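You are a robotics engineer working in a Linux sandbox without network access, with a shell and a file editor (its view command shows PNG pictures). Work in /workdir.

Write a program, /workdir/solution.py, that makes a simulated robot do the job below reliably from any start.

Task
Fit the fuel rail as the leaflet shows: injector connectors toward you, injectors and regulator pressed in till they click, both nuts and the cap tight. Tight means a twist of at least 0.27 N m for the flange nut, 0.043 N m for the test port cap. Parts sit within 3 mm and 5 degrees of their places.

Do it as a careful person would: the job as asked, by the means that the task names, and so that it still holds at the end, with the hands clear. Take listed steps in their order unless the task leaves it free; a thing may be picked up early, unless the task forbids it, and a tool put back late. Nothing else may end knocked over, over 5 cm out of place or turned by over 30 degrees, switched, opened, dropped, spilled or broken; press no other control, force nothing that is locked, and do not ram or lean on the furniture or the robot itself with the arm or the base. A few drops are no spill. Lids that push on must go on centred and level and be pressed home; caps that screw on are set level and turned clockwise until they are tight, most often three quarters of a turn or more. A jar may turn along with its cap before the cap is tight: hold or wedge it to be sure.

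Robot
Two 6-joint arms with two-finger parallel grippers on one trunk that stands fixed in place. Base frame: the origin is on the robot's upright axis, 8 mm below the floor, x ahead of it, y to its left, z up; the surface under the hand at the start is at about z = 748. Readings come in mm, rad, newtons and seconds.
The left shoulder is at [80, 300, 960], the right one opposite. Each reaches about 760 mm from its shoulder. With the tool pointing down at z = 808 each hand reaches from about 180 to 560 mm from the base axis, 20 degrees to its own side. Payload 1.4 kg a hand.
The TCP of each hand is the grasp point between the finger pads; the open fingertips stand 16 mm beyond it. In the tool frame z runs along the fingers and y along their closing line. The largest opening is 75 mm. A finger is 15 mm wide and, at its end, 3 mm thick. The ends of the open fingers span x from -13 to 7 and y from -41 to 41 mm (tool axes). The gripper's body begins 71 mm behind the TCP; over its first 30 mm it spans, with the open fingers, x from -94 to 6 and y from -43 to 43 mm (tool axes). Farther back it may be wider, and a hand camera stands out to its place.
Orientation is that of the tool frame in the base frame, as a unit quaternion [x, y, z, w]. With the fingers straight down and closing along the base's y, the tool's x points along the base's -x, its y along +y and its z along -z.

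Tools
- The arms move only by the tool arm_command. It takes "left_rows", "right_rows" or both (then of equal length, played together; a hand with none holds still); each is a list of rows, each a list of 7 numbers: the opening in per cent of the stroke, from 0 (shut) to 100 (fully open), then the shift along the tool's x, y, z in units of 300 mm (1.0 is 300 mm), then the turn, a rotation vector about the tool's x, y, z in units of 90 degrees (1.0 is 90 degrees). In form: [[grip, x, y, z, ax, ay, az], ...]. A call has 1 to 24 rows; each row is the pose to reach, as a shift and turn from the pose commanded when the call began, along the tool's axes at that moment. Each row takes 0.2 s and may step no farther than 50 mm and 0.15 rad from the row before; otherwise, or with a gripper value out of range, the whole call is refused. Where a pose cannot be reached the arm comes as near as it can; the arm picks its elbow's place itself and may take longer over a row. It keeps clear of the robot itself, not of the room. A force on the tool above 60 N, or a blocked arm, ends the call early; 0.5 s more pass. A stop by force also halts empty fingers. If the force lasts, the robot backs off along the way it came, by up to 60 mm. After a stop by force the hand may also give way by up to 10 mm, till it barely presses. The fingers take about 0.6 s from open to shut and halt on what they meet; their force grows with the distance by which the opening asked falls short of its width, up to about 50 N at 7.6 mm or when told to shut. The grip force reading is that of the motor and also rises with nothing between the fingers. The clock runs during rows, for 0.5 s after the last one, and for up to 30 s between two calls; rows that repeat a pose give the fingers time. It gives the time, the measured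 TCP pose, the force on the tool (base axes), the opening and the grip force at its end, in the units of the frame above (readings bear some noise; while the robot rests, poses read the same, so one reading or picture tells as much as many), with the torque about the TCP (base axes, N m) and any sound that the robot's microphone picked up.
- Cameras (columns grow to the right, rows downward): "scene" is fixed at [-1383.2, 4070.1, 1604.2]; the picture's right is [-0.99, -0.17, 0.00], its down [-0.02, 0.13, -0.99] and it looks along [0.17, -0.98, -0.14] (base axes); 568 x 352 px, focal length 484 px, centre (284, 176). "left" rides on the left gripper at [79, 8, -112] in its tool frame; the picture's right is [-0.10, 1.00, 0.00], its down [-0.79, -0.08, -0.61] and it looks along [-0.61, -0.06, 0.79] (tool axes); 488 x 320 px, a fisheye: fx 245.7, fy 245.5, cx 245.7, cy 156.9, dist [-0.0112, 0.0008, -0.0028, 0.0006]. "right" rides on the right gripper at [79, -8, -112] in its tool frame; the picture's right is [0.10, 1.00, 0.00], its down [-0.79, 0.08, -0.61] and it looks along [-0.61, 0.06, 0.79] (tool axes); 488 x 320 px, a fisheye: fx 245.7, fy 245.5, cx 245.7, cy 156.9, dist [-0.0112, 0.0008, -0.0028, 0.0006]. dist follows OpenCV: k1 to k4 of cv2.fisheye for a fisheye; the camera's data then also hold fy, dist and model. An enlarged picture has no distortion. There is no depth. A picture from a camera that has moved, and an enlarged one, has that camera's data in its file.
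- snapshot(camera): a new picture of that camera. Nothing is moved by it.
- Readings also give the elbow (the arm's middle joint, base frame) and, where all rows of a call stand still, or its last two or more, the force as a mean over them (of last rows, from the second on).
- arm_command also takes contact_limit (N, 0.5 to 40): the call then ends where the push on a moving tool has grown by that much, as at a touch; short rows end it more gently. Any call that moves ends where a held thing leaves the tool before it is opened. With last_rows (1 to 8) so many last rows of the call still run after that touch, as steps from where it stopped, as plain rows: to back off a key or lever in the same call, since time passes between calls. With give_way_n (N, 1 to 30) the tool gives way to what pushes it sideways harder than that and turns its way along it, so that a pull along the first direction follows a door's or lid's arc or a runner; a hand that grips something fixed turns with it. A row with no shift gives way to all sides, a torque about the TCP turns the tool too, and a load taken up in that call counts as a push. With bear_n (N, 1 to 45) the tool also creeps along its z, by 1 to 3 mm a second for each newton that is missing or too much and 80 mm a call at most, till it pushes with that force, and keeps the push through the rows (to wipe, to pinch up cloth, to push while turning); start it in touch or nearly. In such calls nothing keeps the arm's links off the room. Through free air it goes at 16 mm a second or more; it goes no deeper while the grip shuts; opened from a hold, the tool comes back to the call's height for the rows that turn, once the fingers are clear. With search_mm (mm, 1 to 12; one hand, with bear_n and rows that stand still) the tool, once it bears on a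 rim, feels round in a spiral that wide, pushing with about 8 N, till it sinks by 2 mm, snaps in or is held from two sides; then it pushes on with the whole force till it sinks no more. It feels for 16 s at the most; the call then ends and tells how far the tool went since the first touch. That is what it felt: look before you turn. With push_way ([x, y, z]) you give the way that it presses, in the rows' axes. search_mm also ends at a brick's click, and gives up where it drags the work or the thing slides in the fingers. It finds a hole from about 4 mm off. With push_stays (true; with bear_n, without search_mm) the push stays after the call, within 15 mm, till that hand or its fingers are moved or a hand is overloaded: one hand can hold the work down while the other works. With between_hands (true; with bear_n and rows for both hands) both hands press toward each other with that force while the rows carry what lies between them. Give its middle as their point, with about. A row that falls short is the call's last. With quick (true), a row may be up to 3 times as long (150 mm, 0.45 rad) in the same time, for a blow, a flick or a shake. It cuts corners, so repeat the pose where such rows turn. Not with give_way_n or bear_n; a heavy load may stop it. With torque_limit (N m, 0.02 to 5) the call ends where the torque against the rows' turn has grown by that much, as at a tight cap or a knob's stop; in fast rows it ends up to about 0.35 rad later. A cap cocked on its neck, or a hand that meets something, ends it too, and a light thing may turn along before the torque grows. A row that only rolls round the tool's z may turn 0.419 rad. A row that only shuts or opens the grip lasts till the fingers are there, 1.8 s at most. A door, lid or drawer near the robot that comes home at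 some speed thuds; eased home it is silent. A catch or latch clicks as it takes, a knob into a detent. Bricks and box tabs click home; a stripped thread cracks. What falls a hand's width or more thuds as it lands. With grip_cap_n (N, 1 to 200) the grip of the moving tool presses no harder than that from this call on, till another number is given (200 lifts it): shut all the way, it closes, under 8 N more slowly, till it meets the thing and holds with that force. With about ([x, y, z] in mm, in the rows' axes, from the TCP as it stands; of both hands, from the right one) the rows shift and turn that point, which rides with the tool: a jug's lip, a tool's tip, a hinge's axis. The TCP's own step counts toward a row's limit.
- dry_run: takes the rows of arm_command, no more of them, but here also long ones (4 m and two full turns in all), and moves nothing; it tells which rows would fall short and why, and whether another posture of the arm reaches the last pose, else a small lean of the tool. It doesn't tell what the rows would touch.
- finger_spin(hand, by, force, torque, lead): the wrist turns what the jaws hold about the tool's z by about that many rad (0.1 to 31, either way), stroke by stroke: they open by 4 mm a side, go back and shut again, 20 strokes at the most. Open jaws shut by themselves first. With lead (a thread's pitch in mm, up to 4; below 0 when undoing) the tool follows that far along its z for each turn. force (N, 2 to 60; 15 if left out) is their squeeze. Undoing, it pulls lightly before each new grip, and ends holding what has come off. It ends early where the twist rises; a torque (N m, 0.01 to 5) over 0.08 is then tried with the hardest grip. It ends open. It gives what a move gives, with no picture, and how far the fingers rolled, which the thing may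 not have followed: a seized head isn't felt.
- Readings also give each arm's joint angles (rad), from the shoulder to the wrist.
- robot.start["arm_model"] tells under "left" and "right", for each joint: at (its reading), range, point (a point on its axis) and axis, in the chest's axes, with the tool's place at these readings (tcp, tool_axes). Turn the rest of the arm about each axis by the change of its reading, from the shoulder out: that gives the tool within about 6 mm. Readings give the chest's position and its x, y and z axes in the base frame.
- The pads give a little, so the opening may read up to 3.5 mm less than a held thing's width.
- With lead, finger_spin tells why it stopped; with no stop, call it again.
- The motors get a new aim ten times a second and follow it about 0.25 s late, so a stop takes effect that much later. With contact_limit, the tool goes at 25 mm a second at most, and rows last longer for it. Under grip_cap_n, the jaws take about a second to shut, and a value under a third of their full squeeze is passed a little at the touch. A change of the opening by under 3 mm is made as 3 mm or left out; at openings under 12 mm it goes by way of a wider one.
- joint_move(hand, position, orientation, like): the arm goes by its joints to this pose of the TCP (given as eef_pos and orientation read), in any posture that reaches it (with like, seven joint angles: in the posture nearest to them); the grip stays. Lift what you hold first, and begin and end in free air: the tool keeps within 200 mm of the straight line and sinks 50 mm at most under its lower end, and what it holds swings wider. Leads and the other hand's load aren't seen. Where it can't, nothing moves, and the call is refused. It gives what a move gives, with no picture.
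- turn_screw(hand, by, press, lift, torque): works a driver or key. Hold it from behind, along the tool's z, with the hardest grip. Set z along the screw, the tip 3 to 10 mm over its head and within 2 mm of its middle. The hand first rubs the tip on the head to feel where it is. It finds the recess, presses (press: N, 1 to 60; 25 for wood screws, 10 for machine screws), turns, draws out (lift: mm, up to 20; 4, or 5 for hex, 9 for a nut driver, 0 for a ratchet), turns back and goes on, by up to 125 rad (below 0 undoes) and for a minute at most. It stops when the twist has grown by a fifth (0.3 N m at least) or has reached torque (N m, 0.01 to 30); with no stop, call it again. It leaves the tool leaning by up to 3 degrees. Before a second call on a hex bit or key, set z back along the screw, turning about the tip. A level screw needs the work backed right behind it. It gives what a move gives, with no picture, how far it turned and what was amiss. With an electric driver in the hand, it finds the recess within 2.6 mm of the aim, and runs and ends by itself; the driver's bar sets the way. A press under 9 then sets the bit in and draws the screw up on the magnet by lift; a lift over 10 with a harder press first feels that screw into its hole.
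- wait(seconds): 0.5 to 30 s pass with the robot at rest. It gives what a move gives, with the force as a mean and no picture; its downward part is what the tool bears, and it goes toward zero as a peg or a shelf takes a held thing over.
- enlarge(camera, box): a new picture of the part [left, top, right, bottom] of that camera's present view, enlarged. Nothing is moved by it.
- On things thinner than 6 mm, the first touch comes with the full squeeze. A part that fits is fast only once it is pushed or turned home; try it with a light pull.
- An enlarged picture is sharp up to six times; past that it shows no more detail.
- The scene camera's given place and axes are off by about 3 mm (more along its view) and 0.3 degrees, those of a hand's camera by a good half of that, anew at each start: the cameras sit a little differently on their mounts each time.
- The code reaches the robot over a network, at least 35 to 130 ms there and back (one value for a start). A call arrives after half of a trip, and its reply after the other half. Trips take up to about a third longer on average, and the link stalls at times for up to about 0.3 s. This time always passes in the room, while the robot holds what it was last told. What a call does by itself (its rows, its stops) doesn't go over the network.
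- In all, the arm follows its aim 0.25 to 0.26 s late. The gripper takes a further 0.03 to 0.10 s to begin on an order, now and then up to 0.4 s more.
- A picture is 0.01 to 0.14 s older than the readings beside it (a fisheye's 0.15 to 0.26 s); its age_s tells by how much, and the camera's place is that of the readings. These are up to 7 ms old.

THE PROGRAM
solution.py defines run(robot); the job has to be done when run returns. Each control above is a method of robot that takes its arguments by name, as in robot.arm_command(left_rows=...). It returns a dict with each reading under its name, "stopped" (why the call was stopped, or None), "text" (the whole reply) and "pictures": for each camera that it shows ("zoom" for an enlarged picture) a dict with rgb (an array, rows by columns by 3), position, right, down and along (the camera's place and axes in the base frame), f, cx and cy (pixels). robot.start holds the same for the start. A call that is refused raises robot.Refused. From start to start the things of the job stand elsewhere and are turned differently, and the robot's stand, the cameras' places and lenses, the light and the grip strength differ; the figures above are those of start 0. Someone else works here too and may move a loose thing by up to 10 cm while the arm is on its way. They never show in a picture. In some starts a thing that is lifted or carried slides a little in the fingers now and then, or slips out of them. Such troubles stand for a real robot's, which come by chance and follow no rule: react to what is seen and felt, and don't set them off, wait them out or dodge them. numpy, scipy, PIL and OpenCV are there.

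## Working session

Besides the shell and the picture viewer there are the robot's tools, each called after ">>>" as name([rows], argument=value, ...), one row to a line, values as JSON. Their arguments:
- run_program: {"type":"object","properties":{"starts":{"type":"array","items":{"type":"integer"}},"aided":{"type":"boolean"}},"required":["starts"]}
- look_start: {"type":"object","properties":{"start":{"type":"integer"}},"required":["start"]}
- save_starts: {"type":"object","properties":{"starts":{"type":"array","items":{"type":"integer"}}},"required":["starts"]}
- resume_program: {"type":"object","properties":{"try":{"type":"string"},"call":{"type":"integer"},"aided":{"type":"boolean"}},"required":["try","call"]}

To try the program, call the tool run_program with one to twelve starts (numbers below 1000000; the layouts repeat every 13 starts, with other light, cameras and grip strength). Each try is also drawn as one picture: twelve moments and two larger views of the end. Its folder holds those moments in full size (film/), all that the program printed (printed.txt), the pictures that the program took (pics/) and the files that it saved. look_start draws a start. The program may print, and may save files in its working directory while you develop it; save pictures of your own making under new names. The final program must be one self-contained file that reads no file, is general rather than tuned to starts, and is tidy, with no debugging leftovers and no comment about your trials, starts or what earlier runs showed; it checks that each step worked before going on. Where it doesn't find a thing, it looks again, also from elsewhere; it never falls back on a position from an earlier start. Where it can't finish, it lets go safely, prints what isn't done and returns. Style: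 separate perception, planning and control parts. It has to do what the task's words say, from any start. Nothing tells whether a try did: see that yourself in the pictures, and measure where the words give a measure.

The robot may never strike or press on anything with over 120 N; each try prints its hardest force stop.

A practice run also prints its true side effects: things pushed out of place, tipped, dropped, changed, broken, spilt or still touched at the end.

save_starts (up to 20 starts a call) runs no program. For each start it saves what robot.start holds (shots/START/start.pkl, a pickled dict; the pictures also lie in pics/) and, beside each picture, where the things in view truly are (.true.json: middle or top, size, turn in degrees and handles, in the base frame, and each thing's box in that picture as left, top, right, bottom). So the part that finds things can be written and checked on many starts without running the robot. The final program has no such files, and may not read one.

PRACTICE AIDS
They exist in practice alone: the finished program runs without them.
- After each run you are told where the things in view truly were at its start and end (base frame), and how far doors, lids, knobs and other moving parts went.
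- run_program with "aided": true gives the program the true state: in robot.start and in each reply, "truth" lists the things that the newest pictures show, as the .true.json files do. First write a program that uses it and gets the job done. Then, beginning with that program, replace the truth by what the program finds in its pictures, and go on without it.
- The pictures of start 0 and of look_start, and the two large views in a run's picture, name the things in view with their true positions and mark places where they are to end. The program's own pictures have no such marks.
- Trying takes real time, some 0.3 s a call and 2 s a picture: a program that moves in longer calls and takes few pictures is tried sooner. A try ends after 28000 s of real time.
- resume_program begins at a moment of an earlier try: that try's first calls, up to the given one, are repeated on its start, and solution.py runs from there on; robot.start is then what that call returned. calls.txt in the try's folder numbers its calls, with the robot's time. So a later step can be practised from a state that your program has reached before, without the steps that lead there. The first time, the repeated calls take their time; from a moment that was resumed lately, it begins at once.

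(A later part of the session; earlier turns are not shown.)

```bash
cd /workdir && cat src/i_control.py src/j_survey.py
```

```text
# =============================================================================
# Control
# =============================================================================

WEIGHTS = {'seal': 0, 'injector': 0.7, 'spacer': 0, 'rail': 3.5, 'nut': 0, 'cap': 0, 'regulator': 0.9}


class Setback(Exception):
    """A step didn't work; the job looks again and tries once more."""


def eased(total):
    """Progress from 0 to 1 after each row, for a way of total full-speed rows."""
    count = 1
    while True:
        rows = np.arange(count)
        speeds = np.minimum(np.minimum(0.45 * (rows + 1), 0.1 * 2.0 ** np.minimum(rows[::-1], 5)), 1)
        if speeds.sum() >= total:
            return np.cumsum(speeds) / speeds.sum()
        count += 1


class Arm:
    """Moves one arm to true poses in spite of its soft joints and their friction.

    Each joint trails its command by a dead band, on the side given by its last motion;
    the command leads by as much.  The upright joint also has play that its reading doesn't show.
    Rows count from the robot's last command, which isn't told: a Kalman filter keeps track of it,
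    and of how far the joints droop in the present posture.
    """

    load, pushing = None, np.zeros(6)  #dev
    DEAD_BAND = np.array([0.06, 0.29, 0.14, 0.48, 0.45, 0.48]) * DEG
    PLAY = np.array([0.16, 0, 0, 0, 0, 0]) * DEG
    REVERSALS = np.array([[0.1], [0.35]]) * DEG    # travel after which a joint is led, and surely trails
    DROOP = np.array([0.03, 0.07, 0.07, 0.15, 0.3, 0.2]) * DEG
    READING_NOISE = np.r_[[0.0005] * 6, [0.15] * 3, [0.0008] * 3]

    def __init__(self, robot, side):
        self.robot, self.side, self.kinematics = robot, side, Kinematics(side)
        self.lens, self.column = robot.start['pictures'][side], None
        self._read(robot.start)
        camera = pose(self.lens['position'], rotation(rotation_vector(
            np.column_stack([self.lens[axis] for axis in ('right', 'down', 'along')]))))
        self.model = ArmModel(self.kinematics, self.q, inverse(self.kinematics.forward(self.q)) @ camera)
        self.asked, self.load = FULL_OPENING, None
        self._lose_command()

    def _lose_command(self):
        self.command, self.doubt = self.kinematics.forward(self.reading), block_diag(spread(4, 1), np.diag(self.DROOP ** 2))
        self.pushing, self.droop = np.zeros(6), np.zeros(6)
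        self.relax()

    def relax(self):
        """Lets the next rows begin from where the arm is, with no push."""
        self.intended, self.called, self.ways = self.q, self.q, np.zeros((2, 6))

    def _read(self, reply):
        side, sign = self.side, self.kinematics.sign
        angles = reply[side + '_joint angles']
        q = np.array([-sign * angles[0], angles[1], angles[3] - np.pi / 2, angles[4],
                      sign * (angles[5] - np.pi / 2), -sign * angles[6]])
        read = pose(reply[side + '_eef_pos'], Rotation.from_quat(reply[side + '_orientation']).as_matrix())
        system = np.vstack([np.eye(6), self.kinematics.jacobian(q)]) / self.READING_NOISE[:, None]
        misses = np.r_[np.zeros(6), difference(read, self.kinematics.forward(q))] / self.READING_NOISE
        self.reading = q + np.linalg.lstsq(system, misses, rcond=None)[0]
        self.q = np.clip(self.reading if self.column is None else self.column,
                         self.reading - self.PLAY, self.reading + self.PLAY)
        self.column = self.q[0]
        self.width, self.text = reply[side + '_width'], reply['text']
        self.force = np.array(reply.get(side + '_mean force', reply[side + '_force']))
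        self.torque = np.array(reply[side + '_wrist_torque'])

    @property
    def tool(self):
        return self.model.tool(self.q)

    @property
    def intended_tool(self):
        return self.model.tool(self.intended)

    @property
    def held(self):
        """The part in the hand, where it is now."""
        return self.load.part.at(self.tool @ self.load.frame)

    def shortfall(self, point=ORIGIN):
        """From where a point of the tool is to where it was meant to be."""
        return carry(self.intended_tool, point) - carry(self.tool, point)

    def preload(self, q, wrench, point):
        """By how much the joints must be led for a point of the tool to push (N) and twist (N mm) so."""
        jacobian = lever(axes_of(self.model.tool(q)) @ point) @ self.kinematics.jacobian(q + self.model.offsets)
        return wrench @ jacobian / self.kinematics.STIFFNESS

    def _lead(self, q, preload):
        """The pose to command so that the joints go on to q."""
        ways = np.clip(self.ways + (q - self.intended) / self.REVERSALS, -1, 1)
        if ways[0, 0] * self.ways[0, 0] < 0:
            self.column = self.intended[0] + self.q[0] - self.called[0]
        self.ways, self.intended, self.pushing = ways, q, preload
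        return self.kinematics.forward(q + ways[0] * (self.DEAD_BAND + self.PLAY) + preload + self.droop)

    def _send(self, commands, openings, options):
        steps = inverse(self.command) @ commands
        rows = np.column_stack([100 * openings / FULL_OPENING, place_of(steps) / 300,
                                rotation_vector(axes_of(steps)) / (np.pi / 2)])
        reply = self.robot.arm_command(**{self.side + '_rows': rows.round(7).tolist()}, **options)
        self._read(reply)
        carried = block_diag(lever(place_of(commands[-1]) - place_of(self.command)), np.eye(6))
        self.command, self.asked = commands[-1], openings[-1]
        self.doubt = carried @ self.doubt @ carried.T + block_diag(spread(0.1, 0.03), np.diag(self.DROOP ** 2) / 16)
        if reply['stopped'] or 'out of reach' in self.text:
            self._lose_command()
            raise Setback(f'the {self.side} arm was stopped: {reply["stopped"] or "out of reach"}')

    def _track_command(self):
        """Corrects the believed command by where the free arm has come to rest."""
        to_joints = np.linalg.inv(self.kinematics.jacobian(self.reading))
        noise = (to_joints @ spread(0.46, 0.134) @ to_joints.T
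                 + np.diag((0.06 * DEG) ** 2 + (self.DEAD_BAND * (1 - np.abs(self.ways[1]))) ** 2))
        effect = np.hstack([to_joints, -np.eye(6)])
        gain = self.doubt @ effect.T @ np.linalg.inv(effect @ self.doubt @ effect.T + noise)
        step = gain @ (self.reading - self.intended - self.ways[0] * self.PLAY)
        self.command, self.droop = nudged(self.command, step[:6]), self.droop + step[6:]
        self.doubt = self.doubt - gain @ effect @ self.doubt

    def guess_droop(self, q):
        """Begins anew with the droop, from the weight of the load in that posture."""
        weight = self.load and WEIGHTS[self.load.part.kind] * self.load.part.scale ** 3
        self.droop = self.preload(q, np.r_[weight * Z, ORIGIN], self.load.middle) if weight else np.zeros(6)
        self.doubt = block_diag(self.doubt[:6, :6], np.diag(self.DROOP ** 2) + np.outer(self.droop, self.droop) / 6)

    def play(self, path, openings=None, preloads=0.0, free=True, **options):
        """Runs through rows of joint readings, with the fingers' openings and the joints' preloads.

        free tells that the hand ends without touching anything.
        """
        openings = np.broadcast_to(self.asked if openings is None else openings, len(path))
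        preloads, heard = np.broadcast_to(preloads, np.shape(path)), ''
        ramp = np.linspace(self.pushing, preloads[0], int(travel_length(self.pushing, preloads[0]) / 12) + 1)[1:]
        path, preloads = np.vstack([self.intended] * len(ramp) + [path]), np.vstack([ramp, preloads])
        openings = np.r_[[self.asked] * len(ramp), openings]
        for rows in np.array_split(np.arange(len(path)), -(-len(path) // 24)):
            self.called = self.intended
            self._send(np.array([self._lead(path[row], preloads[row]) for row in rows]), openings[rows], options)
            heard += self.text
        self.text = heard
        if free:
            self._track_command()

    def _paced(self, path, pace):
        """Rows along a finely sampled path, of at most pace mm or its equal in turning."""
        steps = difference(*(self.kinematics.forward(part) for part in (path[1:], path[:-1])))
        cost = np.maximum(length(steps[:, :3]), 340 * length(steps[:, 3:])) / pace
        progress = np.r_[0, np.cumsum(cost + 1e-9)]
        marks = eased(progress[-1]) * progress[-1]
        return np.column_stack([np.interp(marks, progress, joint) for joint in path.T])

    def travel(self, route, opening=None, pace=33.0):
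        """Goes by the joints through free air; the fingers take the opening halfway."""
        self.relax()
        self.guess_droop(route[-1])
        legs = [self._paced(np.linspace(a, b, 30), pace) for a, b in zip([self.intended, *route], route)]
        rows = np.vstack(legs + [route[-1]])
        arriving = travel_length(rows, route[-1]) < 1.5 * travel_length(rows, self.intended) + 1e-6
        self.play(rows, np.where(arriving, self.asked if opening is None else opening, self.asked))

    def rows(self, tools, pace):
        path, margin = self.model.solve(tools)
        if margin[1:].min() < min(0.012, margin[0]):
            raise Setback(f'the {self.side} arm cannot reach there')
        return self._paced(path, pace)

    def line(self, goal, pace=8.0, point=ORIGIN):
        """Rows that take a point of the tool on a straight line to where it is at the goal pose."""
        start = self.intended_tool @ pose(point)
        steps = np.linspace(0, 1, 16)[:, None] * difference(goal @ pose(point), start)
        return self.rows(nudged(start, steps) @ pose(-point), pace)

    def glide(self, goal, opening=None, pace=8.0, point=ORIGIN, free=True):
        self.relax()
        rows = self.line(goal, pace, point)
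        self.play(np.vstack([rows, rows[-1]]), opening, free=free)

    def push(self, force, point):
        """Builds up a push by a point of the tool, toward where the tool is meant to be."""
        self.play([self.intended] * 2, None, self.preload(self.intended, np.r_[force, ORIGIN], point), free=False)

    def grip(self, opening, **options):
        self._send(np.array([self.command] * 3), np.full(3, float(opening)), options)

    def blank_picture(self, data):
        return Picture(data, self.model.camera(self.q), Thing('hand', hand_shape(round(self.width)), self.tool))

    def look(self, points=None, margin=6.0):
        """A picture of all that the camera sees, or one enlarged on the points with a margin in mm."""
        if points is None:
            return self.blank_picture(self.robot.snapshot(camera=self.side)['pictures'][self.side])
        view = self.blank_picture(self.lens)
        pixels = np.clip(view.project(points), 0, view.size)
        low, high = pixels.min(axis=0), pixels.max(axis=0)
        half = (high - low) / 2 + margin * view.focal / length(points - view.eye).min()
        half = np.minimum(np.maximum(half.max(), 38), view.size / 2)
        middle = np.clip((low + high) / 2, half, view.size - half)
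        box = [int(round(value)) for value in (*(middle - half), *(middle + half))]
        return self.blank_picture(self.robot.enlarge(camera=self.side, box=box)['pictures']['zoom'])
# =============================================================================
# The job
# =============================================================================

LANDMARKS = np.array([(0, y, BOSS_TOP + 1) for y in BOSS_Y] + [(STUD_X, y, STUD_TOP + 1) for y in STUD_Y]
                     + [(x, y, 58.5) for x in (-32, 100) for y in (-170, 0, 170)]
                     + [(-64, y, 7) for y in (-200, 0, 200)])
STOCK = {'seal block': 1, 'parts block': 1, 'driver': 1, 'leaflet': 1, 'rail': 1, 'injector': 4, 'regulator': 1}


class Station:
    """The two arms and what they know of the table: moves them about and makes them look."""

    def __init__(self, robot):
        self.arms = {side: Arm(robot, side) for side in ('left', 'right')}
        self.world = World()
        self.calibration = Calibration({side: arm.model for side, arm in self.arms.items()})
        self.album, self.active = [], None

    @staticmethod
    def parking(arm):
        return np.array([0.45 * arm.kinematics.sign, 0.0, 0.0, 1.35, 0, 0])

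    def router(self, arm, opening=FULL_OPENING):
        if arm.load:
            balls = np.vstack([hand_balls(arm.width), arm.load.part.at(arm.load.frame).balls()])
            return Router(self.world, arm.model, self.world.without(arm.load.part), balls)
        return Router(self.world, arm.model, self.world.without(), hand_balls(opening))

    def park(self):
        if self.active:
            self.go(self.active, self.parking(self.active))
            self.active = None

    def go(self, arm, q, opening=FULL_OPENING):
        """Takes an arm through free air, and an empty hand to the opening."""
        if arm is not self.active:
            self.park()
        self.active = arm
        route = self.router(arm, arm.asked).route(arm.intended, q, self.router(arm, opening))
        if route is None:
            raise Setback(f'the {arm.side} arm finds no way')
        arm.travel(route, None if arm.load else opening)
        arm.model.local = ORIGIN

    def gauge_camera(self, arm):
        views = []
        for opening in (14, 40, FULL_OPENING):
            arm.grip(opening)
            tips = carry(arm.tool, [(x, y * (opening / 2 + 14), z) for x, z in ((6, -35), (-25, 0), (6, 16))
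                                    for y in (-1, 1)])
            views.append((arm.look(tips), arm.width))
        match = fit_mount(arm.model, arm.q, views)
        note('mount', views=views, match=match, mount=arm.model.mount, side=arm.side, q=arm.q)  #dev
        return match

    def sight_manifold(self, arm):
        pictures = [arm.look()]
        self.album.append((arm, arm.q, pictures[0]))
        if self.calibration.count(arm.side):
            pictures.append(arm.look(self.world.manifold.point(LANDMARKS), 15))
        found = self.calibration.sight(arm.side, arm.q, pictures)
        self.world.manifold = self.calibration.manifold
        dbg('sight', arm.side, found, arm.model.errors[:6] / DEG, arm.model.errors[6:12])  #dev
        note('sight', side=arm.side, q=arm.q, pictures=pictures, found=found, sighting=self.calibration.sightings[-1:])  #dev
        return found

    def calibrate(self, arm):
        sign = arm.kinematics.sign
        for q in ([-0.6, 0.35, -0.37, 1.4, 0, -0.3], [-0.8, 0.45, -0.5, 1.4, 0, -0.35], [-0.3, 0.25, -0.2, 1.35, 0, -0.2]):
            arm.travel([np.array(q) * [sign, 1, 1, 1, sign, sign]])
            if self.gauge_camera(arm) and self.sight_manifold(arm):
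                break
        else:
            raise Setback('the manifold is not to be seen')
        self.world.things = [make('unknown', self.world.manifold.frame, 1.0)]
        cameras = [arm.model.camera(arm.q)]
        for _ in range(12):
            if self.calibration.count(arm.side) >= 8:
                break
            q, _ = plan_view(self.router(arm), arm.q, self.world.manifold.point(LANDMARKS), (270, 340, 420), cameras)
            self.go(arm, q)
            cameras.append(arm.model.camera(arm.q))
            self.sight_manifold(arm)
        self.park()

    def pictures(self):
        for arm, q, picture in self.album:
            picture.repose(arm.model.camera(q))
        return [picture for _, _, picture in self.album]

    def view(self, points, distances, earlier=(), steepness=0.0, arms=None):
        """Takes the best placed arm to where its camera sees the points, and returns that arm."""
        options = []
        for arm in arms or self.arms.values():
            found = plan_view(self.router(arm), arm.intended, points, distances, earlier, steepness)
            if found:
                options.append((found[1] + 0.4 * (arm is self.active), arm, found[0]))
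        if not options:
            raise Setback('there is no view of that place')
        _, arm, q = max(options, key=lambda option: option[0])
        self.go(arm, q)
        return arm

    def table_points(self, step, centre=ORIGIN, radius=np.inf):
        """A grid on what the arms can reach of the table."""
        points = level_grid((215, -700), (820, 700), step, self.world.table)
        reach = np.min([length(points - arm.kinematics.base) for arm in self.arms.values()], axis=0)
        near = (reach < 800) & (length((points - centre)[:, :2]) < radius)
        return self.world.ground(points[near & (self.world.manifold.local(points)[:, 0] < 240)])

    def cover(self, points, pictures, times):
        """Adds pictures until each point shows in so many of them, as far as that can be done."""
        things = self.world.solids()
        points = points[np.all([thing.distance(points) > 6 for thing in things], axis=0)]

        def shown(picture):
            return picture.sees(points, things) & (length(points - picture.eye) < 470)

        counts = sum(map(shown, pictures), np.zeros(len(points), int))
        while (counts < times).any():
            left = points[counts < times]
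            seed = left[np.argmax((length(left[:, None] - left) < 130).sum(axis=1))]
            patch = (length(points - seed) < 130) & (counts < times)
            earlier = [picture.camera for picture in pictures if picture.sees(seed[None], things)[0]]
            try:
                arm = self.view(points[patch][::patch.sum() // 20 + 1], (260, 330, 400), earlier, 0.5)
                pictures.append(arm.look())
                gained = shown(pictures[-1])
            except Setback:
                gained = np.zeros(len(points), bool)
            dbg('patch', seed, patch.sum(), len(left), gained[patch].sum())  #dev
            counts += gained + times * patch * (gained[patch].sum() < max(4, 0.2 * patch.sum()))
        return pictures

    def inspect(self, kind, spot):
        """Looks closely from several sides; the part of that kind at the spot, or None."""
        world, pictures, merit = self.world, [], 0.0
        size = SHAPES[kind].size.max() * world.scale
        points = spot + ring_points(0.15 * size, (0, 0.1 * size), 6)
        while len(pictures) < 2 or 0.3 < merit < 0.62 and len(pictures) < 4:
            try:
                arm = self.view(points, (220, 280, 340), [picture.camera for picture in pictures], 1.2)
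            except Setback:
                break
            pictures.append(arm.look(points, 0.55 * size + 8))
            fit, merit = (pose_injector(spot, pictures, world.scale, world.solids()) if kind == 'injector'
                          else pose_round(kind, spot, pictures, world.scale, world.solids()))
            merit *= world.clearance(fit.thing.balls(), [world.manifold] + world.of_kind(kind)) > -9
            dbg('inspect', kind, spot, arm.side, merit, fit.match, fit.count)  #dev
            note('inspect', kind=kind, spot=spot, pictures=pictures, thing=fit.thing, merit=merit, others=world.solids())  #dev
        return fit.thing if merit > 0.46 else None

    def spots(self, kind, pictures, centre, radius):
        """Where a part of that kind may be, the likeliest first."""
        world = self.world
        if kind == 'injector':
            spots = green_spots(pictures, world.table, world.solids(), 4)
            return spots[length((spots - centre)[:, :2]) < radius]
        size = SHAPES[kind].size * world.scale
        places = self.table_points(size[0] / 9, centre, radius)
        colour = 'brass' if kind in ('regulator', 'nut') else 'dark'
        return round_spots(pictures, places + 0.45 * size.min() * Z, size[0] / 2, colour, world.solids(), 4)

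    def hunt(self, kind, pictures, tried, centre=ORIGIN, radius=np.inf):
        """Finds one more part of that kind in the pictures and adds it to the world."""
        for spot in self.spots(kind, pictures, centre, radius):
            if all(length(spot - other) > 15 for other in tried):
                tried.append(spot)
                thing = self.inspect(kind, spot)
                if thing:
                    self.world.things.append(thing)
                    return thing
        return None

    def survey(self):
        """Finds all that is on the table, with more pictures for as long as something is missing."""
        world, pictures = self.world, self.pictures()
        for times in (1, 3, 5):
            self.cover(self.table_points(25) + 16 * Z, pictures, times)
            for kind in ('seal block', 'parts block', 'rail', 'driver', 'leaflet'):
                if not world.of_kind(kind):
                    others = [world.manifold] + world.of_kind('seal block', 'parts block')
                    thing = find_standing(kind, pictures, world.manifold, others)
                    world.things += [thing, *load_of(thing)] if thing else []
            if world.of_kind('driver') and world.of_kind('leaflet'):
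                world.of_kind('unknown')[0].frame = world.manifold.frame @ pose((150, 0, -90))
            tried = []
            while len(world.of_kind('injector')) < 4 and self.hunt('injector', pictures, tried):
                pass
            for block in world.of_kind('parts block'):
                upright = make('regulator', pose(block.point(REGULATOR_HOLE - SPIGOT * Z)), world.scale)
                views = best_views(pictures, upright.middle[None], world.solids(), 5)
                if not world.of_kind('regulator') and views and settle([upright], views, world.solids())[1] > 0.4:
                    world.things += filter(None, [self.inspect('regulator', upright.middle)])
            if not world.of_kind('regulator'):
                self.hunt('regulator', pictures, [])
            missing = [kind for kind, count in STOCK.items() if len(world.of_kind(kind)) < count]
            dbg('missing', missing, len(pictures))  #dev
            if not missing:
                break
        self.album = []
        world.things = world.solids()[1:]
        return missing
```

```bash
cd /workdir && cat src/k_handling.py src/l_job.py dev/wrap.py dev/xc.py dev/x6.py dev/build.py
```

```text
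SQUEEZE = {'seal': 200, 'injector': 200, 'spacer': 35, 'rail': 200, 'nut': 35, 'cap': 12, 'regulator': 200}
SEAL_PINCH, MOST_SAG = 1.5, 62.0


class Load:
    """A part in a hand: its pose in the tool frame, its width there, and whether it cannot swivel."""

    def __init__(self, part, frame, width, firm):
        self.part, self.frame, self.width, self.firm = part, frame, width, firm

    @property
    def middle(self):
        return self.part.at(self.frame).middle


class Handler(Station):
    """Takes parts up and sets them down, guided by the hand's own camera."""

    def go_to(self, arm, tool, opening=FULL_OPENING):
        q, margin = arm.model.solve(shifted(tool, arm.model.local))
        if margin < 0.02:
            raise Setback(f'the {arm.side} arm cannot reach there')
        self.go(arm, q, opening)

    def onlookers(self, arm, thing):
        """All that may hide some of a thing from the arm's camera."""
        if arm.load and thing is not arm.load.part:
            return self.world.solids(thing, arm.load.part) + [arm.held]
        return self.world.solids(thing)

    def see(self, arm, thing, picture, focus, doubt):
        """The pose of a thing, or of the load, in a close picture; None if it doesn't show there."""
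        guess = arm.held if arm.load and thing is arm.load.part else thing
        fit = measure(guess, picture, focus, doubt, self.onlookers(arm, thing))
        dbg('   see', 'held' if guess is not thing else '', thing.kind, 'm %.2f n %d' % (fit.match, fit.count), carry(fit.thing.frame @ inverse(guess.frame), focus) - focus, difference(fit.thing.frame, guess.frame)[3:] / DEG)  #dev
        note('measure', picture=picture, thing=guess, fit=fit.thing, others=self.onlookers(arm, thing), focus=focus, doubt=doubt, match=fit.match, local=arm.model.local, held=guess is not thing)  #dev
        return fit.thing.frame if fit.match > 0.3 and fit.count > 20 else None

    def register(self, arm, thing, picture, focus, doubt):
        """Corrects where the arm is believed to be, from a known thing in a close picture.

        Returns the pose of the thing as it is seen to be turned about the focus.
        """
        frame = self.see(arm, thing, picture, focus, doubt)
        if frame is None:
            raise Setback(f'the {thing.kind} is not where it was')
        shift = focus - carry(frame @ inverse(thing.frame), focus)
        arm.model.local = arm.model.local + shift
        picture.repose(arm.model.camera(arm.q))
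        return shifted(frame, shift)

    def check_load(self, arm, picture, shift, turn_deg):
        """Finds how the part sits in the hand."""
        part = arm.load.part
        doubt = spread((shift, shift / 2, shift), (turn_deg / 3, turn_deg, turn_deg / 3), axes_of(arm.tool))
        doubt += spread(0, (0, 0, 2 * (part.kind in ('injector', 'nut'))), axes_of(arm.held.frame))
        if part.kind == 'seal':
            doubt = spread((shift, shift, 0.1), 0.5, axes_of(picture.camera))
        frame = self.see(arm, part, picture, carry(arm.tool, PAD_MIDDLE), doubt)
        if frame is None:
            raise Setback(f'the {part.kind} is not in the hand as it was taken')
        arm.load.frame = inverse(arm.tool) @ frame

    @staticmethod
    def outline(thing):
        """Points that frame a thing for an enlarged picture."""
        balls = thing.balls()
        return (balls[:, None, :3] + balls[:, None, 3:] * np.vstack([np.eye(3), -np.eye(3)])).reshape(-1, 3)

    @staticmethod
    def home_in(arm, goal, point=ORIGIN, tolerance=1.2):
        for _ in range(3):
            arm.glide(goal, point=point)
            if length(arm.shortfall(point)) < tolerance:
                break

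    def grasp(self, part, hop):
        arm, grip, width, opening = self.arms[hop.side], hop.take_grip, hop.width, hop.take_opening

        def goal(back):
            return opened(part.frame @ grip, (opening - width) / 2) @ pose(-back * Z)

        upright = axis_of(part.frame)[2] > 0.99 and part.kind != 'injector'
        turn = (0.3, 0.3, 6 if part.kind == 'nut' else 1) if upright else (2, 2, 3)
        self.go_to(arm, part.frame @ grip @ pose(-BACK_OFF * Z), opening)
        for back, slack in ((16, 4), (0, 1)):
            pinch = carry(part.frame @ grip, PAD_MIDDLE)
            part.frame = self.register(arm, part, arm.look(self.outline(part), 2 + 2 * slack), pinch, spread(slack, turn))
            self.home_in(arm, goal(back), tolerance=1.3 + back)
        dbg('  at grip', arm.shortfall(), arm.force)  #dev
        arm.relax()
        rows = arm.line(arm.tool @ inverse(goal(0)) @ part.frame @ grip, 3)
        shut = width - SEAL_PINCH if part.kind == 'seal' else 0
        arm.play(np.vstack([rows, rows[-1], rows[-1]]), np.r_[np.linspace(opening, width + 2, len(rows) + 1)[1:-1], [shut] * 3],
                 free=False, grip_cap_n=SQUEEZE[part.kind])
        dbg('  gripped', arm.width, round(width, 1), arm.shortfall(), arm.force)  #dev
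        if not -5 < arm.width - width < 3:
            raise Setback(f'the {part.kind} is not between the fingers')
        across = (inverse(arm.tool) @ part.frame @ grip)[1, 3]
        arm.load = Load(part, pose(-across * Y) @ inverse(arm.tool) @ part.frame, width, hop.firm)
        return arm

    def plan(self, part, seats, arm=None):
        """The first hop of the best way for a part, which the arm may be holding, to one of the seats."""
        held = arm and (arm.side, inverse(arm.load.frame), arm.load.width, arm.load.firm)
        cost, hops = Relay(self.world, {side: arm.model for side, arm in self.arms.items()}, part, seats, held).plan()
        dbg(' plan', part.kind, '%.2f' % cost, desc(part, hops))  #dev
        if not hops:
            raise Setback(f'there is no way to bring the {part.kind} to its place')
        return hops[0]

    def fetch(self, part, seats):
        """Takes a part up, anew as often as it takes, until it is held as one of the seats needs it."""
        for _ in range(8):
            hop = self.plan(part, seats)
            arm = self.grasp(part, hop)
            arm.glide(shifted(arm.tool, 25 * Z), pace=5)
            self.check_load(arm, arm.look(self.outline(arm.held)), 1.5, 3)
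            strayed = difference(inverse(arm.load.frame), hop.take_grip)
            if length(strayed[:3]) > 4 or length(strayed[3:]) > 8 * DEG:
                hop = self.plan(part, seats, arm)
            if hop.final:
                return arm, hop
            self.set_aside(arm, hop)
        raise Setback(f'the {part.kind} cannot be taken as its place needs it')

    @staticmethod
    def aim(arm, goal, like=None):
        """The tool pose that has the load at the goal; a round part is turned about as in the like pose."""
        if arm.load.part.kind in ROUND:
            held = axes_of((arm.intended_tool if like is None else like) @ arm.load.frame)
            goal = pose(place_of(goal), swing(held[:, 2], axis_of(goal)) @ held)
        return goal @ inverse(arm.load.frame)

    def bring(self, arm, hop, height):
        self.go_to(arm, shifted(self.aim(arm, hop.goal, hop.goal @ hop.put_grip), height * Z))

    def sight(self, arm, host, mouth):
        """Looks at the load and at the mouth in its host; returns the line of sight."""
        picture = arm.look(np.vstack([self.outline(arm.held), mouth + ring_points(18, [-15, 0], 6)]), 4)
        self.check_load(arm, picture, 1, 3)
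        self.register(arm, host, picture, mouth, spread(0.6, 0.2))
        dbg('  sight', arm.held.place - mouth, truly(arm.robot, arm.load.part.kind, arm.held.middle))  #dev
        return unit(mouth - picture.eye)

    def enter(self, arm, seat, host, depth, inside):
        """Brings the load, from above, by inside into a mouth that it meets depth over its seat.

        One picture leaves the distance in doubt; a load that rests on the rim is known to be level with it.
        """
        def move(height, pace):
            arm.glide(self.aim(arm, shifted(seat, (depth + height) * Z + aside - error)), None, pace,
                      place_of(arm.load.frame), height > 0)
            dbg('  at', height, arm.held.place + error - mouth, arm.force)  #dev
            return (mouth - arm.held.place - error)[2]

        mouth, aside, error = place_of(seat) + depth * Z, ORIGIN, ORIGIN
        self.register(arm, host, arm.look(mouth[None], 85), mouth, spread(2.5, 0.3))
        move(5, 8)
        self.sight(arm, host, mouth)
        for aside in np.vstack([ORIGIN, ORIGIN, ORIGIN, ring_points(1.3, [0], 5)]):
            if length((arm.held.place + error - mouth)[:2]) > 1.5 or axis_of(arm.held.frame)[2] < np.cos(1.5 * DEG):
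                move(4, 5)
            if move(-3.5, 3) > min(1.5, inside - 3) and (inside < 5 or move(-inside, 3) > inside - 3.5):
                return
            sight = self.sight(arm, host, mouth)
            error = sight * (mouth - arm.held.place)[2] * sight[2] / (sight[2] ** 2 + 0.1)
            dbg('  touch error', error, 'sight', sight, 'miss', arm.held.place + error - mouth)  #dev
            arm.glide(shifted(arm.tool, 4 * Z), pace=4)
        raise Setback(f'the {arm.load.part.kind} does not go in')

    def lower(self, arm, goal):
        """Goes straight down until the load is at the goal's height, or rests."""
        arm.glide(shifted(arm.tool, (place_of(goal) - arm.held.place)[2] * Z), pace=4, free=False)
        dbg('  lowered', arm.held.place - place_of(goal), arm.force)  #dev

    @staticmethod
    def bear_down(arm, point, forces, snaps):
        """Pushes down by a point of the tool, harder and harder, until so many snaps are heard."""
        heard = arm.text.count('snap')
        for force in np.unique(np.minimum(forces, MOST_SAG / arm.kinematics.sag(arm.q))):
            if heard < snaps:
                arm.push(-force * Z, point)
                heard += arm.text.count('snap')
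                dbg('  press %.0f' % force, difference(arm.tool @ pose(point), arm.intended_tool @ pose(point)) * U6, arm.force, arm.width)  #dev
        arm.push(ORIGIN, point)
        dbg('  eased', difference(arm.tool @ pose(point), arm.intended_tool @ pose(point)) * U6, arm.force)  #dev
        return heard + arm.text.count('snap')

    def press(self, arm, seat, forces, snaps=1):
        """Pushes the load down to its seat; returns how often it snapped."""
        arm.relax()
        arm.play(arm.line(shifted(arm.tool, (place_of(seat) - arm.held.place)[2] * Z), 3), free=False)
        return self.bear_down(arm, np.array(PAD_MIDDLE), forces, snaps)

    def tamp(self, part, spot, opening, forces):
        """Presses on a spot of a part with the fingertips; returns the arm and whether it snapped."""
        options = [(*press_stance(self.world, arm.model, arm.q, spot, opening, self.world.without(part)), arm)
                   for arm in self.arms.values()]
        cost, tool, tip, arm = min(options, key=lambda option: option[0])
        if not np.isfinite(cost):
            raise Setback(f'no hand can press on the {part.kind}')
        dbg(' tamp', arm.side, cost, tip, arm.kinematics.sag(arm.model.solve(tool)[0]))  #dev
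        self.go_to(arm, shifted(tool, 8 * Z) @ pose(-18 * Z), opening)
        self.register(arm, self.world.manifold, arm.look(spot[None], 85), spot, spread(2.5, 0.3))
        self.home_in(arm, shifted(tool, 7 * Z), tip, 2)
        arm.glide(tool, pace=3, free=False)
        heard = self.bear_down(arm, tip, forces, 1)
        arm.glide(shifted(tool, 6 * Z) @ pose(-25 * Z))
        return arm, heard

    def set_aside(self, arm, hop):
        part, world = arm.load.part, self.world
        depth = world.ground(place_of(hop.goal)[None])[0, 2] - place_of(hop.goal)[2]
        if depth > 5 and axis_of(hop.goal)[2] > 0.9:
            block = min(world.of_kind('seal block', 'parts block'), key=lambda block: block.distance(place_of(hop.goal)[None]))
            self.bring(arm, hop, depth + 12)
            self.enter(arm, hop.goal, block, depth, 8)
        else:
            self.bring(arm, hop, 20)
            arm.glide(self.aim(arm, shifted(hop.goal, 6 * Z)))
        self.lower(arm, shifted(hop.goal, -1.5 * Z))
        self.let_go(arm, hop.put_opening)
        part.frame = world.rested(part).frame

    def let_go(self, arm, opening):
        arm.load.part.frame = arm.held.frame
        gap, arm.load = (opening - arm.load.width) / 2, None
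        arm.relax()
        rows = np.vstack([arm.intended, arm.line(opened(arm.tool, gap), 2)])
        arm.play(np.vstack([rows, rows[-1]]), np.r_[np.linspace(arm.width + 4, opening, len(rows)), opening], free=False)
        arm.glide(arm.tool @ pose(-BACK_OFF * Z))
RAIL_SEAT = POST_TOP + SPACER_HEIGHT - TAB_LOW
SEATS = {
    'seal': [(0, y, SEAL_FLOOR) for y in BOSS_Y],
    'injector': [(0, y, SEAL_FLOOR + SEAL_HEIGHT - NOZZLE) for y in BOSS_Y],
    'spacer': [(STUD_X, y, POST_TOP) for y in STUD_Y],
    'rail': [(0, 0, RAIL_SEAT)],
    'nut': [(STUD_X, y, RAIL_SEAT + TAB_TOP) for y in STUD_Y],
    'cap': [(0, PORT_Y, RAIL_SEAT + PORT_FOOT)],
    'regulator': [(0, SOCKET_Y, RAIL_SEAT + SOCKET_TOP - SPIGOT)],
}
PUSHES = (14, 20, 27, 35, 44)


class Job(Handler):
    """The steps of the leaflet."""

    def seat(self, kind, index):
        manifold = self.world.manifold
        return pose(manifold.point(SEATS[kind][index]), axes_of(manifold.frame))

    def fit_seal(self, part, seat):
        arm, hop = self.fetch(part, [shifted(seat, 2 * Z)])
        self.bring(arm, hop, 18)
        self.enter(arm, seat, self.world.manifold, (BOSS_TOP - SEAL_FLOOR) * part.scale, 4)
        self.let_go(arm, hop.put_opening)
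        part.frame = seat
        return self.tamp(part, part.point(SEAL_HEIGHT * Z), 15 * part.scale, [17])[0]

    def fit_injector(self, part, seat):
        arm, hop = self.fetch(part, [seat])
        self.bring(arm, hop, NOZZLE * part.scale + 14)
        self.enter(arm, seat, self.world.manifold, NOZZLE * part.scale, 7)
        if not hop.firm:
            self.lower(arm, shifted(seat, Z))
        if not (hop.firm and self.press(arm, seat, PUSHES)):
            self.let_go(arm, hop.put_opening)
            part.frame = shifted(seat, 2 * Z)
            hop = self.plan(part, [seat])
            arm = self.grasp(part, hop)
            self.press(arm, seat, PUSHES)
        self.let_go(arm, hop.put_opening)
        return arm

    def fit_spacer(self, part, seat):
        arm, hop = self.fetch(part, [seat])
        depth = (STUD_TOP - POST_TOP) * part.scale
        self.bring(arm, hop, depth + 12)
        self.enter(arm, seat, self.world.manifold, depth, 7)
        self.lower(arm, shifted(seat, 2 * Z))
        self.let_go(arm, hop.put_opening)
        return arm

    def fit_rail(self, part, seat):
        arm, hop = self.fetch(part, [seat])
        depth = (STUD_TOP - RAIL_SEAT - TAB_LOW) * part.scale
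        self.bring(arm, hop, depth + 12)
        checkpoint(self, 'above')  #dev
        self.enter(arm, seat, self.world.manifold, depth, 6)
        self.press(arm, seat, PUSHES, 4)
        self.let_go(arm, hop.put_opening)
        return arm

    def fit(self, part, seat):
        arm = getattr(self, 'fit_' + part.kind)(part, seat)
        part.frame = seat
        picture = arm.look(self.outline(part), 10)
        dbg('RESULT', truly(arm.robot, part.kind, part.middle), truly(arm.robot, 'seal', part.point((0, 0, 13.85))) if part.kind == 'injector' else '')  #dev
        self.register(arm, self.world.manifold, picture, part.place, spread(1, 0.3))
        self.see(arm, part, picture, part.place, spread(1, 4))
        arm.grip(arm.asked); checkpoint(self, part.kind)  #dev


# ---- development wrapper ----
import pickle, io, time, traceback, base64, zlib
np.set_printoptions(precision=2, suppress=True, linewidth=170)
U6 = np.array([1, 1, 1, 57.3, 57.3, 57.3])
_print = print
LOG, NOTES, CALLS = [], [], [0]
def dbg(*a):
    with open('dbg.txt', 'a') as f: _print(f'[{CALLS[0]}]', *a, file=f)
def print(*a):
    dbg(*a); _print(*a)
def _slim(r):
    o = {k: v for k, v in r.items() if k not in ('pictures',)}
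    if r.get('pictures'): o['pictures'] = {k: {a: b for a, b in v.items() if a != 'rgb'} for k, v in r['pictures'].items()}
    return o
TRUE_NAMES={'seal':'injector seal','rail':'fuel rail','spacer':'rail spacer','injector':'green injector','nut':'flange nut','regulator':'pressure regulator','cap':'test port cap'}
def truly(robot, kind, near, world=None):
    T = [t for t in robot.truth or [] if t['name'].startswith(TRUE_NAMES[kind])]
    if not T: return None
    t = min(T, key=lambda t: length(np.subtract(t['centre'], near))); off = ORIGIN; yaw = 0
    if world and robot.manifold:
        M = world.manifold; yaw = heading(axis_of(M.frame, 0)) / DEG
        off = np.r_[robot.manifold['centre'][:2], robot.manifold['foot_top_z'][0]] - M.point((32.55, 0, 0))
    return '%s true-believed %s yaw %.0f tilt %s' % (kind, np.subtract(t['centre'], near) - off, t['yaw'] - yaw, t['tilt'])
def desc(part,hops):
    o=[]; f=part.frame
    for h in hops:
        a,b=f@h.take_grip,h.goal@h.put_grip; f=h.goal
        ti=lambda T:'%d/%d'%(angle_between(axis_of(T),-Z)/DEG,np.arcsin(abs(T[2,1]))/DEG)
        o.append(f"{h.side[0].upper()}"+(f"w{h.width/part.scale:.0f}@%d,%d"%tuple(carry(h.take_grip,PAD_TIP)[[0,2]]/part.scale) if part.kind in('injector','regulator') else '')+f"({ti(a)}>{ti(b)})"+('' if h.final else ('up' if h.goal[2,2]>.9 else 'ly')+'%d,%d'%tuple(h.goal[:2,3])))
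    return ' '.join(o)
class Recorder:
    def __init__(s, robot):
        s.robot, s.start, s.Refused, s.truth = robot, robot.start, robot.Refused, robot.start.get('truth')
        s.manifold = None
        LOG.append(dict(call=CALLS[0], name='start', reply=_slim(robot.start)))
    def __getattr__(s, name):
        def call(**kw):
            t = time.time()
            r = getattr(s.robot, name)(**kw)
            CALLS[0] += 1
            if r.get('truth'): s.truth = r['truth']; s.manifold = ([t for t in s.truth if 'manifold' in t['name']] + [s.manifold])[0]
            for v in r.get('pictures', {}).values(): v['call'] = CALLS[0]
            LOG.append(dict(call=CALLS[0], name=name, kw=kw, reply=_slim(r), wall=time.time() - t))
            x = [l for l in r['text'].split('\n') if l and not re.match(r'(t:|left_|right_|chest|left joints|right joints)', l)]
            if name not in ('snapshot', 'enlarge') and (x or r.get('stopped')): dbg('TEXT', r.get('stopped'), x)
            return r
        return call
class _P(pickle.Pickler):
    def persistent_id(s, o):
        if isinstance(o, Recorder) or type(o).__name__ == 'Recorder': return 'robot'
        if isinstance(o, type) and globals().get(o.__name__) is o: return 'c:' + o.__name__
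        if isinstance(o, Shape):
            for k, v in SHAPES.items():
                if v is o: return 's:' + k
        if isinstance(o, np.ndarray) and o.dtype == np.uint8 and o.size > 20000: return 'z:%d,%d' % o.shape[:2]
class _U(pickle.Unpickler):
    robot = None
    def persistent_load(s, k):
        if k == 'robot': return s.robot
        if k[0] == 'z': return np.zeros((*map(int, k[2:].split(',')), 3), np.uint8)
        return globals()[k[2:]] if k[0] == 'c' else SHAPES[k[2:]]
def dumps(o):
    b = io.BytesIO(); _P(b).dump(o); return b.getvalue()
def loads(b, robot=None):
    u = _U(io.BytesIO(b)); u.robot = robot; return u.load()
def note(tag, **kw):
    NOTES.append(dumps(dict(tag=tag, call=CALLS[0], **kw)))
def checkpoint(job, label=''):
    open(f'state_{CALLS[0]}.pkl', 'wb').write(dumps(job)); dbg('CHECKPOINT', CALLS[0], label, 'cpu %.0f' % time.process_time())
_pic_init = Picture.__init__
def _pic(s, data, camera, hand):
    _pic_init(s, data, camera, hand); s.call = data.get('call')
Picture.__init__ = _pic
Picture.__getstate__ = lambda s: {k: ({} if k in ('_smooth', '_fields') else v) for k, v in s.__dict__.items() if k != 'unhidden'}
STATES = []
_run = run
def run(robot):
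    t = time.time()
    def misfit(st):
        job = loads(zlib.decompress(base64.b64decode(st[1]))); d = 0
        for k, a in job.arms.items():
            if k + '_eef_pos' in robot.start: q = a.q.copy(); a._read(robot.start); d += np.abs(a.q - q).sum()
            if k in robot.start.get('pictures', {}): d += abs(robot.start['pictures'][k]['cx'] - a.lens['cx']) * ('dist' in robot.start['pictures'][k])
        return d
    STATE = min(STATES, key=misfit) if STATES else None
    if STATE: CALLS[0] = STATE[0]
    rec = Recorder(robot)
    try:
        if 'experiment' in globals(): experiment(rec, loads(zlib.decompress(base64.b64decode(STATE[1])), rec) if STATE else None)
        elif STATE: loads(zlib.decompress(base64.b64decode(STATE[1])), rec).run()
        else: _run(rec)
    except Exception:
        dbg('\n'.join(l for l in traceback.format_exc().splitlines() if not set(l) <= set(' ~^'))[-900:]); _print('CRASH', traceback.format_exc().splitlines()[-1][:150])
    dbg('wall %.0f cpu %.0f calls wall %.0f' % (time.time() - t, time.process_time(), sum(e.get('wall', 0) for e in LOG)))
    pickle.dump((LOG, NOTES), open('log.pkl', 'wb'))

def setup(S):
    S.__class__ = globals().get('Job', Handler); W = S.world; M = W.manifold
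    for a in S.arms.values():
        a.__dict__.pop('preload', 0)
        if not hasattr(a, 'doubt'): a.reading = a.q; a.doubt = block_diag(spread(2, .5), np.diag(a.DROOP ** 2)); a.droop = np.zeros(6); a.relax()
    return W, M, {k: a.model for k, a in S.arms.items()}, lambda *p: pose(M.point(p), axes_of(M.frame))

def experiment(robot, S):
    W, M, models, at = setup(S); s = W.scale
    far = lambda f: -min(length((place_of(f) - m.kinematics.base)[:2]) for m in models.values())
    for kind in KINDS:
        seats = [S.seat(kind, i) for i in range(len(SEATS[kind]))]
        todo = [p for p in W.of_kind(kind) if min(length(p.place - place_of(f)) for f in seats) > 8]
        seats = [f for f in seats if min(length(p.place - place_of(f)) for p in W.of_kind(kind)) > 8]
        for part, seat in zip(sorted(todo, key=lambda p: p.place[0]), sorted(seats, key=far)): S.fit(part, seat)
KINDS = ['seal', 'injector', 'spacer']
"""build.py [final] [exp=dev/x.py] [state=RUN:CALL,RUN:CALL...]"""
import sys,glob,re,base64,zlib,pickle
a=dict((x.split('=')+[1])[:2] for x in sys.argv[1:])
parts=[open(f).read().strip('\n') for f in sorted(glob.glob('/workdir/src/[a-z]_*.py'))]
s='\n\n\n'.join(parts)+'\n'
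if 'final' in a:
    s=''.join(l for l in s.splitlines(True) if not l.rstrip().endswith('#dev'))
else:
    if '\ndef run(' not in s: s+='def run(robot): pass\n'
    s+=open('/workdir/dev/wrap.py').read()
    if 'exp' in a: s+=''.join(open(f).read() for f in a['exp'].split(','))
    for st in a.get('state','').split(',') if 'state' in a else []:
        r,c=st.split(':'); f=glob.glob(f'/workdir/runs/{r}*/state_{c}.pkl')[0]; b=open(f,'rb').read()
        s+=f'\nSTATES.append(({c},{base64.b64encode(zlib.compress(b))!r}))\n'
compile(s,'solution.py','exec'); open('/workdir/solution.py','w').write(s); print(len(s.splitlines()),'lines')
```

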